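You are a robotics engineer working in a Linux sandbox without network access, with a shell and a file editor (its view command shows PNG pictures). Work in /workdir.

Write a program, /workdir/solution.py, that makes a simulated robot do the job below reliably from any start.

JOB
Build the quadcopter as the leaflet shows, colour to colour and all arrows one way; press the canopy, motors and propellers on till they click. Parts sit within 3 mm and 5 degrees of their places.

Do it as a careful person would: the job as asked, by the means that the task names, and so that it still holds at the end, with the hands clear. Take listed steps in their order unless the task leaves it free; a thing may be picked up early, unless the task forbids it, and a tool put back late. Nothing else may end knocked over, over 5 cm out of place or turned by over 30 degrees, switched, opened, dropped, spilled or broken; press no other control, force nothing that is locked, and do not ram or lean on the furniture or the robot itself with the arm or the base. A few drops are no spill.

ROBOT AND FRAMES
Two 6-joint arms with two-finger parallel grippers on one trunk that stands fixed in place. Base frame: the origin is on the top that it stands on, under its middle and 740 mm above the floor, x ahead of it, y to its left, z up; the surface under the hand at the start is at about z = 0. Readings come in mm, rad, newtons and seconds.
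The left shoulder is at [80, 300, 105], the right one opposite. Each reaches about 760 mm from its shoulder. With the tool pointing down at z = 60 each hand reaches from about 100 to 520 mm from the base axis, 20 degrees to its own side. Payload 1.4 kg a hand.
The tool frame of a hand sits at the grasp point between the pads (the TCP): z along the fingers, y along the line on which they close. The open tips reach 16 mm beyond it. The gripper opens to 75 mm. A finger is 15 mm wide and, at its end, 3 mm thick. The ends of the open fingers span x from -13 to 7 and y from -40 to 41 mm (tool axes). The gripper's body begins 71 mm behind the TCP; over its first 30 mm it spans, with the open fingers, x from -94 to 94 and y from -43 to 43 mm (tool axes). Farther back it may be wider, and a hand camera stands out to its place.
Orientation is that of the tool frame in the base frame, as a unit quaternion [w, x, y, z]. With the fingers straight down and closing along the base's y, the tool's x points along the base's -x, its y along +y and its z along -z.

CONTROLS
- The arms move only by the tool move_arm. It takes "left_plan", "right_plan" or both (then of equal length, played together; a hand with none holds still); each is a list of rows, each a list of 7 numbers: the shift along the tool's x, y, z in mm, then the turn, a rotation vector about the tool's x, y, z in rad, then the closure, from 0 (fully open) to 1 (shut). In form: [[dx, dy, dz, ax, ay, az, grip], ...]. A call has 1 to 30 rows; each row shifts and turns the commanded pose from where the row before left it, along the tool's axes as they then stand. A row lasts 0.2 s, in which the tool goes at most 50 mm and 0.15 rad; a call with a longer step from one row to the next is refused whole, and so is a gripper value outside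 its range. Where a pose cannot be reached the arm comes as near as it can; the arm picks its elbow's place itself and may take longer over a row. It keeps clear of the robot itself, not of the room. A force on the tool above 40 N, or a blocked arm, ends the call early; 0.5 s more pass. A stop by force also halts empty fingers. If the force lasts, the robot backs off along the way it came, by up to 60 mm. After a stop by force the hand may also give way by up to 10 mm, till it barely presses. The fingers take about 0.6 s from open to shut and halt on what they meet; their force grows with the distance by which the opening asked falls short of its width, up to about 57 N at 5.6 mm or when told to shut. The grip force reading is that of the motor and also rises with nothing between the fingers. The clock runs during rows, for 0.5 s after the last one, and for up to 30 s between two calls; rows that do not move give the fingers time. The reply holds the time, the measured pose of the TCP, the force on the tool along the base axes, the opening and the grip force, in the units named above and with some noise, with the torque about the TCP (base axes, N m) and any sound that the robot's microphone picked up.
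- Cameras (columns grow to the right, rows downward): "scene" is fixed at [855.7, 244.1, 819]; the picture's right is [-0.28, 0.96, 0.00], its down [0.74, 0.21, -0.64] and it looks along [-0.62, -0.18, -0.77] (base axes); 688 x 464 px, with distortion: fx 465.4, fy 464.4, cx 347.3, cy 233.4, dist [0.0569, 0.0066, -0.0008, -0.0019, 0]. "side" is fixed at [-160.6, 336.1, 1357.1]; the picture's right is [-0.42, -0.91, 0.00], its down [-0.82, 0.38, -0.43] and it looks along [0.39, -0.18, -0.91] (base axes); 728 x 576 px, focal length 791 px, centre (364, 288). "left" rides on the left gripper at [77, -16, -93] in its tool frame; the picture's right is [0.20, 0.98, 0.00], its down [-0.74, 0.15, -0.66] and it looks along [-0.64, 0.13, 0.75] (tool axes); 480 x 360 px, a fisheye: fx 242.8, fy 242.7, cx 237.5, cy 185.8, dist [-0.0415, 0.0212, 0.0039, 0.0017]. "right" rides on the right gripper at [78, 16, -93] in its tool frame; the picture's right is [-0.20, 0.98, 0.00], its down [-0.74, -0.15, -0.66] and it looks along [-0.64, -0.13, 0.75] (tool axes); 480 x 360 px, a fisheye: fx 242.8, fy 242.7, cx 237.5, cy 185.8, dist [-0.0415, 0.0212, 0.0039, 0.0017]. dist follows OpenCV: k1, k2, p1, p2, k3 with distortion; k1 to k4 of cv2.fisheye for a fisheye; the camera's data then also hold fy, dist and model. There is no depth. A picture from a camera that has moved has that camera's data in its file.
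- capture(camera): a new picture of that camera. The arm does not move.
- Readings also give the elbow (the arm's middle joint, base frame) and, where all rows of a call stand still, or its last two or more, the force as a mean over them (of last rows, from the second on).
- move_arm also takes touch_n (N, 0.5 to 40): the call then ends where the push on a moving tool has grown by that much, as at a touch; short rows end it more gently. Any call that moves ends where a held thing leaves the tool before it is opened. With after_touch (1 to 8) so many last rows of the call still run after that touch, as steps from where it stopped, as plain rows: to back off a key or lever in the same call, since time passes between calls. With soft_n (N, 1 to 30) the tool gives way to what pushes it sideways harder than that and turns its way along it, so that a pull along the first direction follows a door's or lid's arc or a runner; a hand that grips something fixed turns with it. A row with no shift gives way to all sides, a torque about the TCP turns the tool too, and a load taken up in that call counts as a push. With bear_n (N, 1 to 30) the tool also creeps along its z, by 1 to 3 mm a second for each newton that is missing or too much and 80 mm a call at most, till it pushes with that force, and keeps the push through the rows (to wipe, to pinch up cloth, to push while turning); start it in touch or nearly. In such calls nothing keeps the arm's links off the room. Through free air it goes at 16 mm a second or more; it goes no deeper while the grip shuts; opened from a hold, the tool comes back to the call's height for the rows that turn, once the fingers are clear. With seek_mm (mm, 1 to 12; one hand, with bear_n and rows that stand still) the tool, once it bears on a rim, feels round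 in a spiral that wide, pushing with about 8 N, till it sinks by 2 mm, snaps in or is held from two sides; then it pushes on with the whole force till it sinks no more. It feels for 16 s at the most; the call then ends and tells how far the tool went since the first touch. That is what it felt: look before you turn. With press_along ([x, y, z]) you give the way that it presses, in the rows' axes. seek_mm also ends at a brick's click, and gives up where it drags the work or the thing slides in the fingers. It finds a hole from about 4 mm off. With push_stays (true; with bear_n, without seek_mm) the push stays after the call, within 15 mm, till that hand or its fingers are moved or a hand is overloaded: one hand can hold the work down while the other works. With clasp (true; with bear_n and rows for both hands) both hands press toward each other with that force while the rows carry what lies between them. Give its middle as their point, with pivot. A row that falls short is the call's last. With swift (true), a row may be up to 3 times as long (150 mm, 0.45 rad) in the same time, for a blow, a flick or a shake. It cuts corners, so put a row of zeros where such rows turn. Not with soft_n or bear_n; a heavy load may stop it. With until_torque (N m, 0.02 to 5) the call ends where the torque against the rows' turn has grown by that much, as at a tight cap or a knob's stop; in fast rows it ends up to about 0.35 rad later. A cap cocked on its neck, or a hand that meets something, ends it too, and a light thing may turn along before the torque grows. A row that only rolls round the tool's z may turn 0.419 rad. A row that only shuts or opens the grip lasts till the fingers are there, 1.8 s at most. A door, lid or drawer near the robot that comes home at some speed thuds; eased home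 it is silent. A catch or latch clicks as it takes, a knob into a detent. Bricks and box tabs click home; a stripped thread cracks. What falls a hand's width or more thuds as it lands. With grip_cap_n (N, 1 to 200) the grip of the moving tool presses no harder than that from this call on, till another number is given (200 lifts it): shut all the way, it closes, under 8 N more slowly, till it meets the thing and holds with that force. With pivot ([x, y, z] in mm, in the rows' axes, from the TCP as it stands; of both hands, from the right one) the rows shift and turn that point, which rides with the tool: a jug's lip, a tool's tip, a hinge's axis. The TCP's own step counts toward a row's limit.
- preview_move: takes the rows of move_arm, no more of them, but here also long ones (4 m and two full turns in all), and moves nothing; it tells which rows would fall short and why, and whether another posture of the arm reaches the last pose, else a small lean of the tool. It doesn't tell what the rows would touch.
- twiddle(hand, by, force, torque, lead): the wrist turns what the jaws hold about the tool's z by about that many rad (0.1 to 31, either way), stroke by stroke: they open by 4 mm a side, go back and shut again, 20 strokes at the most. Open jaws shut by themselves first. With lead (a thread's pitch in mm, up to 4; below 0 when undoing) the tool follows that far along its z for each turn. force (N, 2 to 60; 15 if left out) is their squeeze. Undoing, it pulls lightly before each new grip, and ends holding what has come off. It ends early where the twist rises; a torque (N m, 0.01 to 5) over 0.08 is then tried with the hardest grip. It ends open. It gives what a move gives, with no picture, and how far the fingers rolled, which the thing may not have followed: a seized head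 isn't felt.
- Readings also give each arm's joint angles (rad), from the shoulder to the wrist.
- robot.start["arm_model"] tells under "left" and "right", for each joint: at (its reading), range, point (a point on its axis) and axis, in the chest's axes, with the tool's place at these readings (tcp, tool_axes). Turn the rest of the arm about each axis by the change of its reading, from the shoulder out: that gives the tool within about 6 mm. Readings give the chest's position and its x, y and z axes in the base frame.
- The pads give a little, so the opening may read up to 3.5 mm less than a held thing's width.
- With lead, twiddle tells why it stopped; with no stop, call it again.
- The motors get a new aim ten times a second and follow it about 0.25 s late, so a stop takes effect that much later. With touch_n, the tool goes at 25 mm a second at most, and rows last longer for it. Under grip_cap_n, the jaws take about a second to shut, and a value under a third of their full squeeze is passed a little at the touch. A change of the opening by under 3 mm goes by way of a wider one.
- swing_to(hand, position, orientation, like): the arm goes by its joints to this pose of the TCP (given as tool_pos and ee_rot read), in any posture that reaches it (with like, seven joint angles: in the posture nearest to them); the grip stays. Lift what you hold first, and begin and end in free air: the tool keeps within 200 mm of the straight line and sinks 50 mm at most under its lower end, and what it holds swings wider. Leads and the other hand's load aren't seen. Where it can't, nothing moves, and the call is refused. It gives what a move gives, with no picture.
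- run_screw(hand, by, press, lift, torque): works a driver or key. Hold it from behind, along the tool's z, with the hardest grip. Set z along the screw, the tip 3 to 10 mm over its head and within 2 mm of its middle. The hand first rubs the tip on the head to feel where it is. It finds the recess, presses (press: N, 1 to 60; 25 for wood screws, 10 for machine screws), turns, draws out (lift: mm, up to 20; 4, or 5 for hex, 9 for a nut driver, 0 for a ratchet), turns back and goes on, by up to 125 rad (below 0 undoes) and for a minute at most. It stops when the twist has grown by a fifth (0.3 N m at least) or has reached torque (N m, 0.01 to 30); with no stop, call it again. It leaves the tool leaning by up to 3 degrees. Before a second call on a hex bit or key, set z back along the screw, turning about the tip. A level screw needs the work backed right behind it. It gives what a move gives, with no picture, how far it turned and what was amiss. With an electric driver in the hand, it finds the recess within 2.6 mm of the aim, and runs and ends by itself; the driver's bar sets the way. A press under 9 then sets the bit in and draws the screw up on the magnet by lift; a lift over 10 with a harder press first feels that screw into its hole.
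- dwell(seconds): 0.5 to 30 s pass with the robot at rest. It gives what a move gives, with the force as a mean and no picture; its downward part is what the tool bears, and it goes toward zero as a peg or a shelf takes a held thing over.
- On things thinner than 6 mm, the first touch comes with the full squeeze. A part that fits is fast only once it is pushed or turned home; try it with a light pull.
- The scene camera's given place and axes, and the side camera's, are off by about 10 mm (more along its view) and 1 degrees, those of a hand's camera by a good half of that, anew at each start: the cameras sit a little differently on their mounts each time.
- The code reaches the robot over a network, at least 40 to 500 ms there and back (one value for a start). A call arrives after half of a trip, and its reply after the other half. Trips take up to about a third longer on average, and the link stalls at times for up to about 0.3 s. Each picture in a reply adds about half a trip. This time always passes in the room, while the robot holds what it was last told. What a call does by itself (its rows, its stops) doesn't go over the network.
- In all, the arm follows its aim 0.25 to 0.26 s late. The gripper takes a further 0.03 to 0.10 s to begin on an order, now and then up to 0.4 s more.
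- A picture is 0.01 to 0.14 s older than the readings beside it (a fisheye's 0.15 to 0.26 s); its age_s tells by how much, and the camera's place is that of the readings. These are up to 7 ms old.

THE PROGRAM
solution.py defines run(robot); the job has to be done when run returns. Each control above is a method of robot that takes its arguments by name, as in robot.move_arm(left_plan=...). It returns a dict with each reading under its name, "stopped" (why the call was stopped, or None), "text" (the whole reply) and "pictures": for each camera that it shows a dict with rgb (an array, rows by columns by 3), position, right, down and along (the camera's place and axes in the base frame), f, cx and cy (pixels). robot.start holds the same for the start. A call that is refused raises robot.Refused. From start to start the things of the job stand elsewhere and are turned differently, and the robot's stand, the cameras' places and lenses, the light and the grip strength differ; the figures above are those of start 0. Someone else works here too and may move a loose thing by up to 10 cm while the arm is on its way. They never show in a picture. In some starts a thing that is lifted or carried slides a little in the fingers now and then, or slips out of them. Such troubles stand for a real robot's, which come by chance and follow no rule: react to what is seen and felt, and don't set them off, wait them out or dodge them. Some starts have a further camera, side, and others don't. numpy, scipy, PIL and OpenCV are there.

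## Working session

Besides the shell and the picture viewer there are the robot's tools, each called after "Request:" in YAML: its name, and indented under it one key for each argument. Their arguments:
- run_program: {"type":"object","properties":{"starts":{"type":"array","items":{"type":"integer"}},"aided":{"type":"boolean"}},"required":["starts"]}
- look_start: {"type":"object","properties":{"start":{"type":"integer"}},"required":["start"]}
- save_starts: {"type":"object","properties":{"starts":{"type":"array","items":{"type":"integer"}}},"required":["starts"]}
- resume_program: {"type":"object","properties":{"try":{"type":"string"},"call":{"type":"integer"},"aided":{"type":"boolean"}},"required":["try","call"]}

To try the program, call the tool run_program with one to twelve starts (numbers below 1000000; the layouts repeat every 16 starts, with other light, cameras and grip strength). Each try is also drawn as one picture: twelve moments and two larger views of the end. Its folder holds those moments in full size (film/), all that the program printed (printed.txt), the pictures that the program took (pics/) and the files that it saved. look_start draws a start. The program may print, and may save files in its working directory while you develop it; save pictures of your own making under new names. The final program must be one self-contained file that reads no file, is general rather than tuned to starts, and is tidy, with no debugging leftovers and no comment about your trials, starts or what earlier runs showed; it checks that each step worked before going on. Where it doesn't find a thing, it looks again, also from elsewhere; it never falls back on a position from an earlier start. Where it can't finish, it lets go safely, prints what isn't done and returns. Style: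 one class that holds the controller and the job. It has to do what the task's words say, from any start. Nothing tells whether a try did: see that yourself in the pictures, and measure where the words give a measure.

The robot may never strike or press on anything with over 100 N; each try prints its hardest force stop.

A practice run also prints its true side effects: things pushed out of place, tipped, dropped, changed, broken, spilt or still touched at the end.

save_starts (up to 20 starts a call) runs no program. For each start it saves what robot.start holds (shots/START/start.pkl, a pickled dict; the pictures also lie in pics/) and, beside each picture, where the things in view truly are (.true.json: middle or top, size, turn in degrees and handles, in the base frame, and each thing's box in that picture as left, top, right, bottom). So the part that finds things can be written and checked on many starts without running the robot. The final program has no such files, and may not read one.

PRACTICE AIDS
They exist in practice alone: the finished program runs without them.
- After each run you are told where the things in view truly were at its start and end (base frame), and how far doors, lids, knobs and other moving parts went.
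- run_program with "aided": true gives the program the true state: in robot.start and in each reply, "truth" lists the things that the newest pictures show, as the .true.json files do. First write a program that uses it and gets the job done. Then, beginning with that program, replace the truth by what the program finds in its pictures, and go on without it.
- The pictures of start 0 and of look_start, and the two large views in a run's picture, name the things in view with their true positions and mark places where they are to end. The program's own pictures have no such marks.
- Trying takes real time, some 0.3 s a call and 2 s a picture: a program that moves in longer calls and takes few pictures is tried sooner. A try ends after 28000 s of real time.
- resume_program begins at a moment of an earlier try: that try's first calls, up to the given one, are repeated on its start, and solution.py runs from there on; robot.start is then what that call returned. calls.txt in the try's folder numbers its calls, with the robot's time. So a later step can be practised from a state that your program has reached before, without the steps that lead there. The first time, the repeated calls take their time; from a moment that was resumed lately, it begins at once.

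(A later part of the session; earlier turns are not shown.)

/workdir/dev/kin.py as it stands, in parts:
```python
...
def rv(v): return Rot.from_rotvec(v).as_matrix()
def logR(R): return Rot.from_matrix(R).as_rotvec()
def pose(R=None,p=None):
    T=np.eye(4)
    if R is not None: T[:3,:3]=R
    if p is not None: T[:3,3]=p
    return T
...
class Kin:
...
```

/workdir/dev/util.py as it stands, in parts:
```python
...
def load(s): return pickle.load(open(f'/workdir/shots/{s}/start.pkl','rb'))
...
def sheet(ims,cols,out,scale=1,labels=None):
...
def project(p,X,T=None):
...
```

View /workdir/v/a.png

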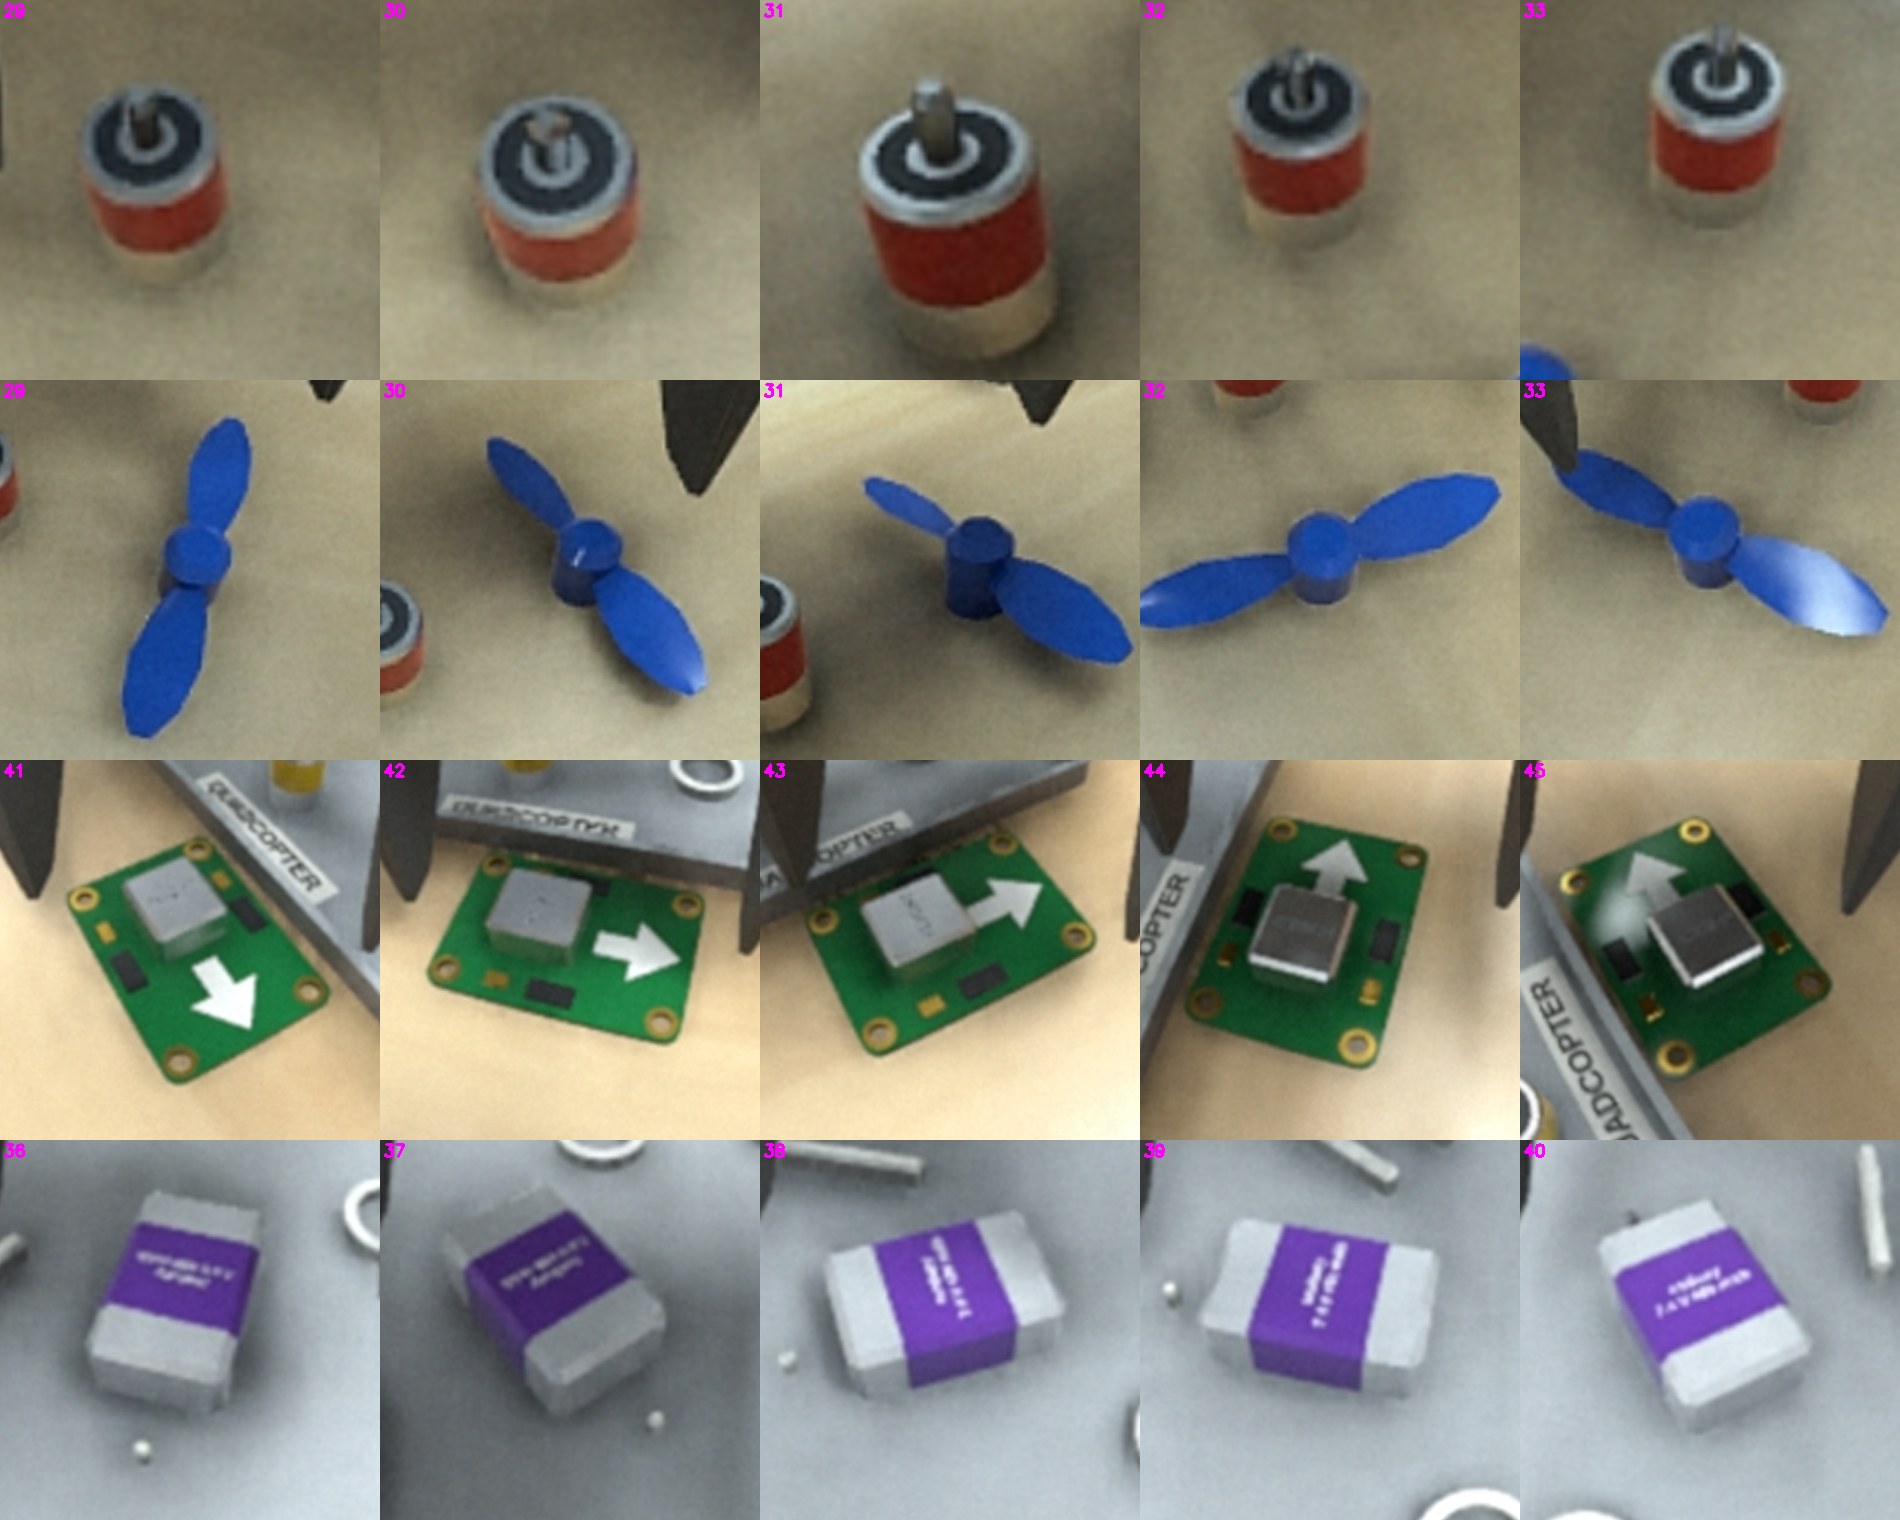

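View /workdir/v/b.png

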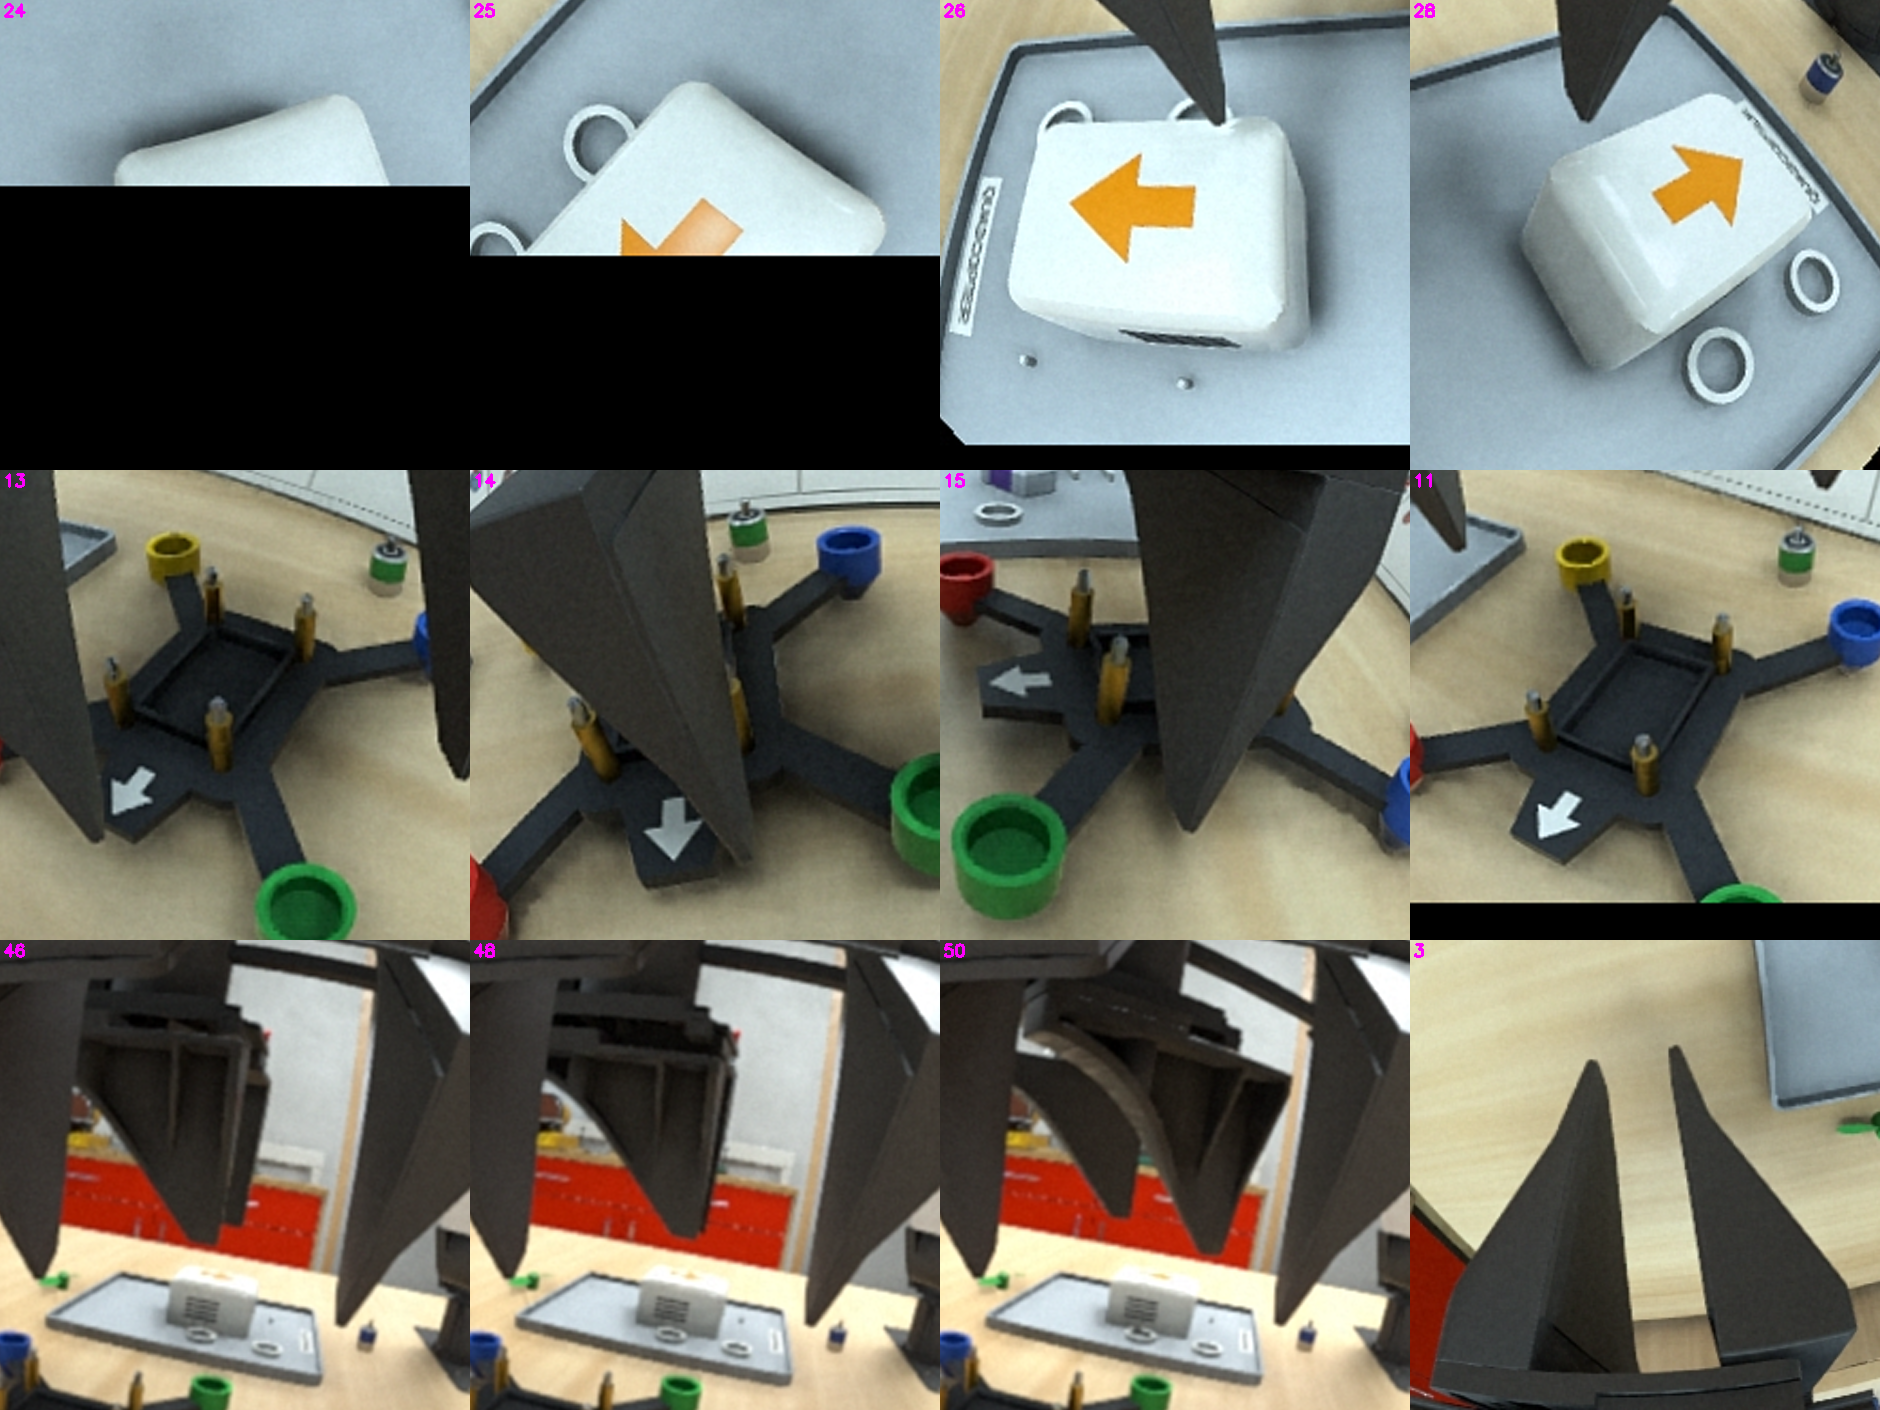

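```bash
cd /workdir/dev; cat >> util.py <<'E'
def grid(rgb,x0,y0,x1,y1,s,gamma=1,step=20):
    M=np.array([[s,0,-x0*s],[0,s,-y0*s]],float)
    im=cv2.warpAffine(np.ascontiguousarray(rgb[:,:,::-1]),M,(int((x1-x0)*s),int((y1-y0)*s)),flags=cv2.INTER_CUBIC)
    im=(255*(im/255.)**gamma).astype(np.uint8)
    for x in range(-(-x0//step)*step,x1,step):
        cv2.putText(im,str(x),(int((x-x0)*s)-10,12),0,.4,(255,0,255),1)
        for y in range(-(-y0//step)*step,y1,step):
            cv2.circle(im,(int((x-x0)*s),int((y-y0)*s)),1,(255,0,255),-1)
    for y in range(-(-y0//step)*step,y1,step): cv2.putText(im,str(y),(0,int((y-y0)*s)+4),0,.4,(255,0,255),1)
    return im
E
python3 -c "
from util import *
st,log=pickle.load(open('../runs/003_start8/log.pkl','rb'))
pics=[l for l in log if l[0]=='pic']
op=np.mean([l[3]['rgb'] for l in pics if l[1]=='right' and l[4]['right_gripper_width']>74],0)
ol=np.mean([l[3]['rgb'] for l in pics if l[1]=='left' and l[4]['left_gripper_width']>74],0)
f=lambda a:np.clip(a*2.0,0,255).astype(np.uint8)
sheet([grid(f(op),50,135,450,360,4),grid(f(pics[2][3]['rgb']),50,135,450,360,4)],1,'../v/a.png')
print([l[4]['right_gripper_width'] for l in pics[:6]])
"
```

```text
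[74.9, 56.0, 38.1, 18.9, 0.0, 74.9]
```

View /workdir/v/a.png

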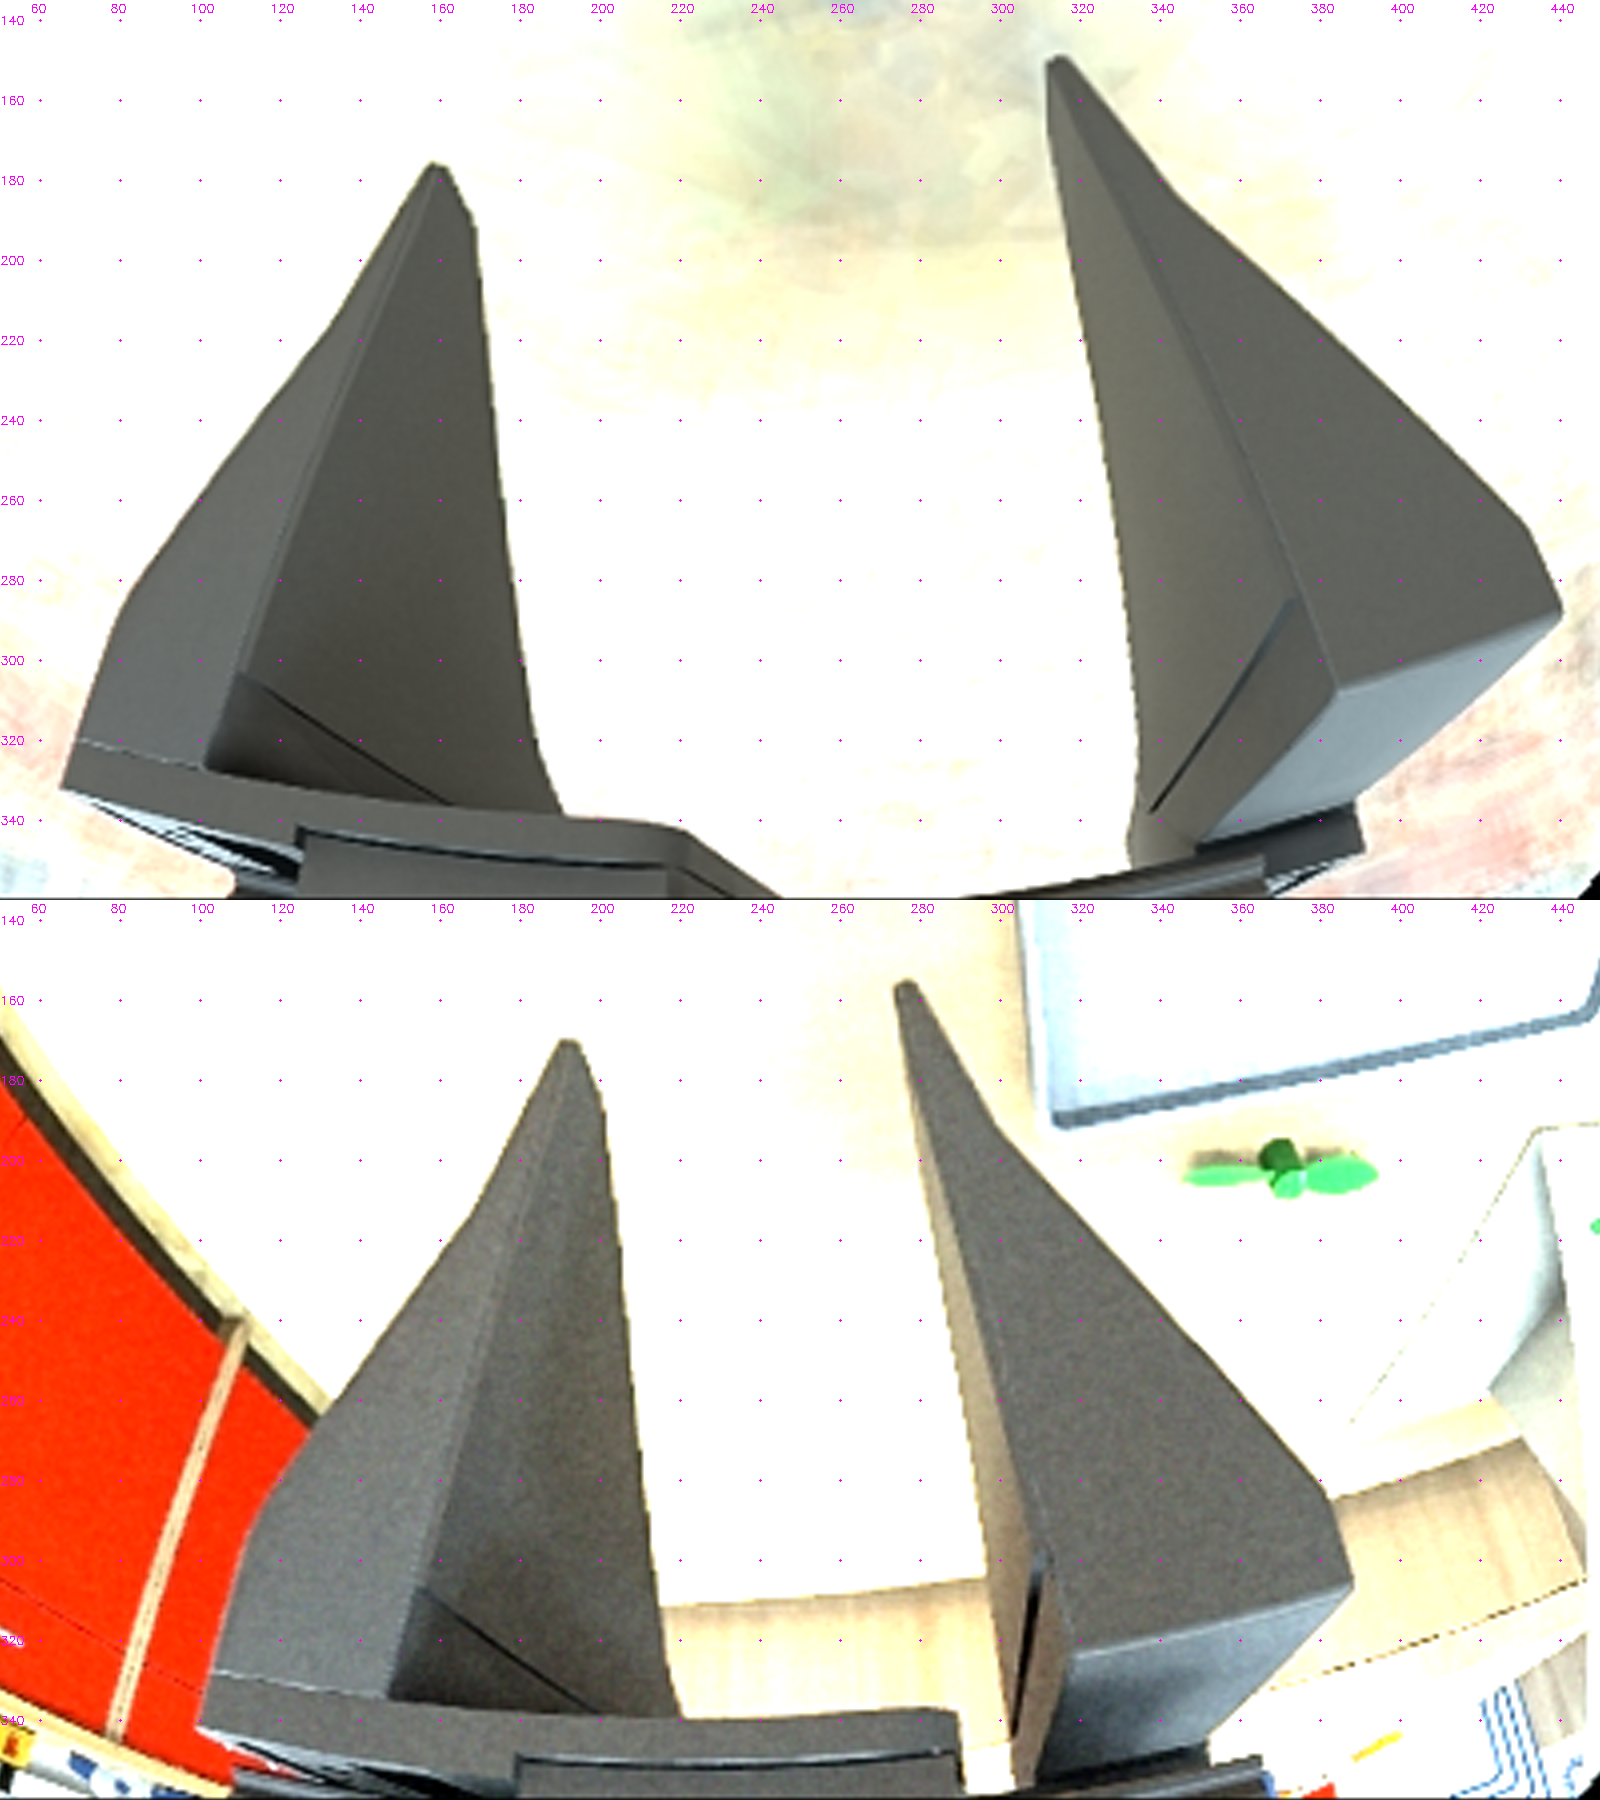

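```bash
cd /workdir/dev; cat > tri.py <<'E'
from util import *; from kin import *
from scipy.optimize import least_squares
np.set_printoptions(precision=1,suppress=True,linewidth=200)
st,log=pickle.load(open('../runs/003_start8/log.pkl','rb'))
p=st['pictures']['right']
for h in ('left','right'):
  for s in (0,8):
    d=load(s);pp=d['pictures'][h];K=Kin(d['arm_model'][h],np.array([0,0,105.]))
    C=np.linalg.inv(K.T0)@pose(np.array([pp['right'],pp['down'],pp['along']]).T,pp['position']); print(h,C[:3,3],np.degrees(logR(C[:3,:3])))
obs=[(0,1,74.9,312,150),(0,1,38.1,273.5,156.5),(0,-1,74.9,161.5,177),(0,-1,38.1,194.5,170.5),(1,1,74.9,344,184),(1,1,38.1,300,193),(1,-1,74.9,133,215),(1,-1,38.1,168,213),(2,1,74.9,431,266),(2,1,38.1,382,285),(2,-1,74.9,80,287),(2,-1,38.1,114,289),(3,1,74.9,441,288),(3,1,38.1,388,306),(4,1,74.9,384,307),(4,1,38.1,318,323),(4,-1,74.9,101,327),(4,-1,38.1,146,334),(5,-1,74.9,168,190),(5,-1,38.1,200,183),(5,1,74.9,312,165),(6,-1,74.9,184,318),(6,-1,38.1,215,315),(6,1,74.9,333,305)]
def f(x):
    T=C@pose(rv(x[:3]),x[3:6]); X=x[6:].reshape(-1,3); r=[]
    for i,s,w,u,v in obs: r+=list(project(p,X[i]*[1,s,1]+[0,s*w/2,0],T)[0]-[u,v])
    return np.r_[r,x[:3]/.01,x[3:6]/5,(X[0,2]-16)*10,(X[0,0]-6)*10]
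x=least_squares(f,np.r_[np.zeros(6),np.zeros(21)]).x; print(np.degrees(x[:3]),x[3:6]); print(x[6:].reshape(-1,3)); print(f(x))
pics=[l for l in log if l[0]=='pic']
sheet([grid(pics[i][3]['rgb'],*b,3.3,.6) for i,b in ((11,(100,0,380,230)),(13,(140,60,420,290)),(21,(80,0,360,230)),(7,(130,0,410,230)))],2,'../v/a.png')
E
python3 tri.py
```

```text
left [ 76.9 -16.4 -93.3] [-34.3 -28.1  74.7]
left [ 77.  -15.8 -93.2] [-34.4 -27.9  74.7]
right [ 78.1  16.2 -92.8] [-29.5 -36.3  96.8]
right [ 77.9  15.9 -93.1] [-29.5 -36.2  96.8]
[-0.2 -1.2 -0.4] [ 3.2 -5.9 18. ]
[[  6.   -0.1  16. ]
 [  7.    7.  -10.9]
 [  1.   28.1 -47.8]
 [  7.2  25.1 -59.2]
 [  6.1   5.7 -60.1]
 [ -0.8  -1.   13.6]
 [-52.4   2.7 -35.6]]
[ 0.9  1.1  0.6  0.3  0.3 -1.2  0.8 -0.8  1.7  1.6 -0.6 -0.1 -0.2  0.2  0.9 -2.1 -3.7 -2.1 -1.  -7.4 -0.2  5.3 -3.5  7.6  0.   0.1 -0.  -0.1  0.2  4.4  0.9  3.1  1.  -4.7 -0.1 -4.5 -0.6 -1.5  0.7
  0.2  0.5  1.1 -0.1 -1.7  0.4  1.7  0.2 -0.1 -0.3 -2.2 -0.7  0.6 -1.2  3.6 -0.1  0. ]
```

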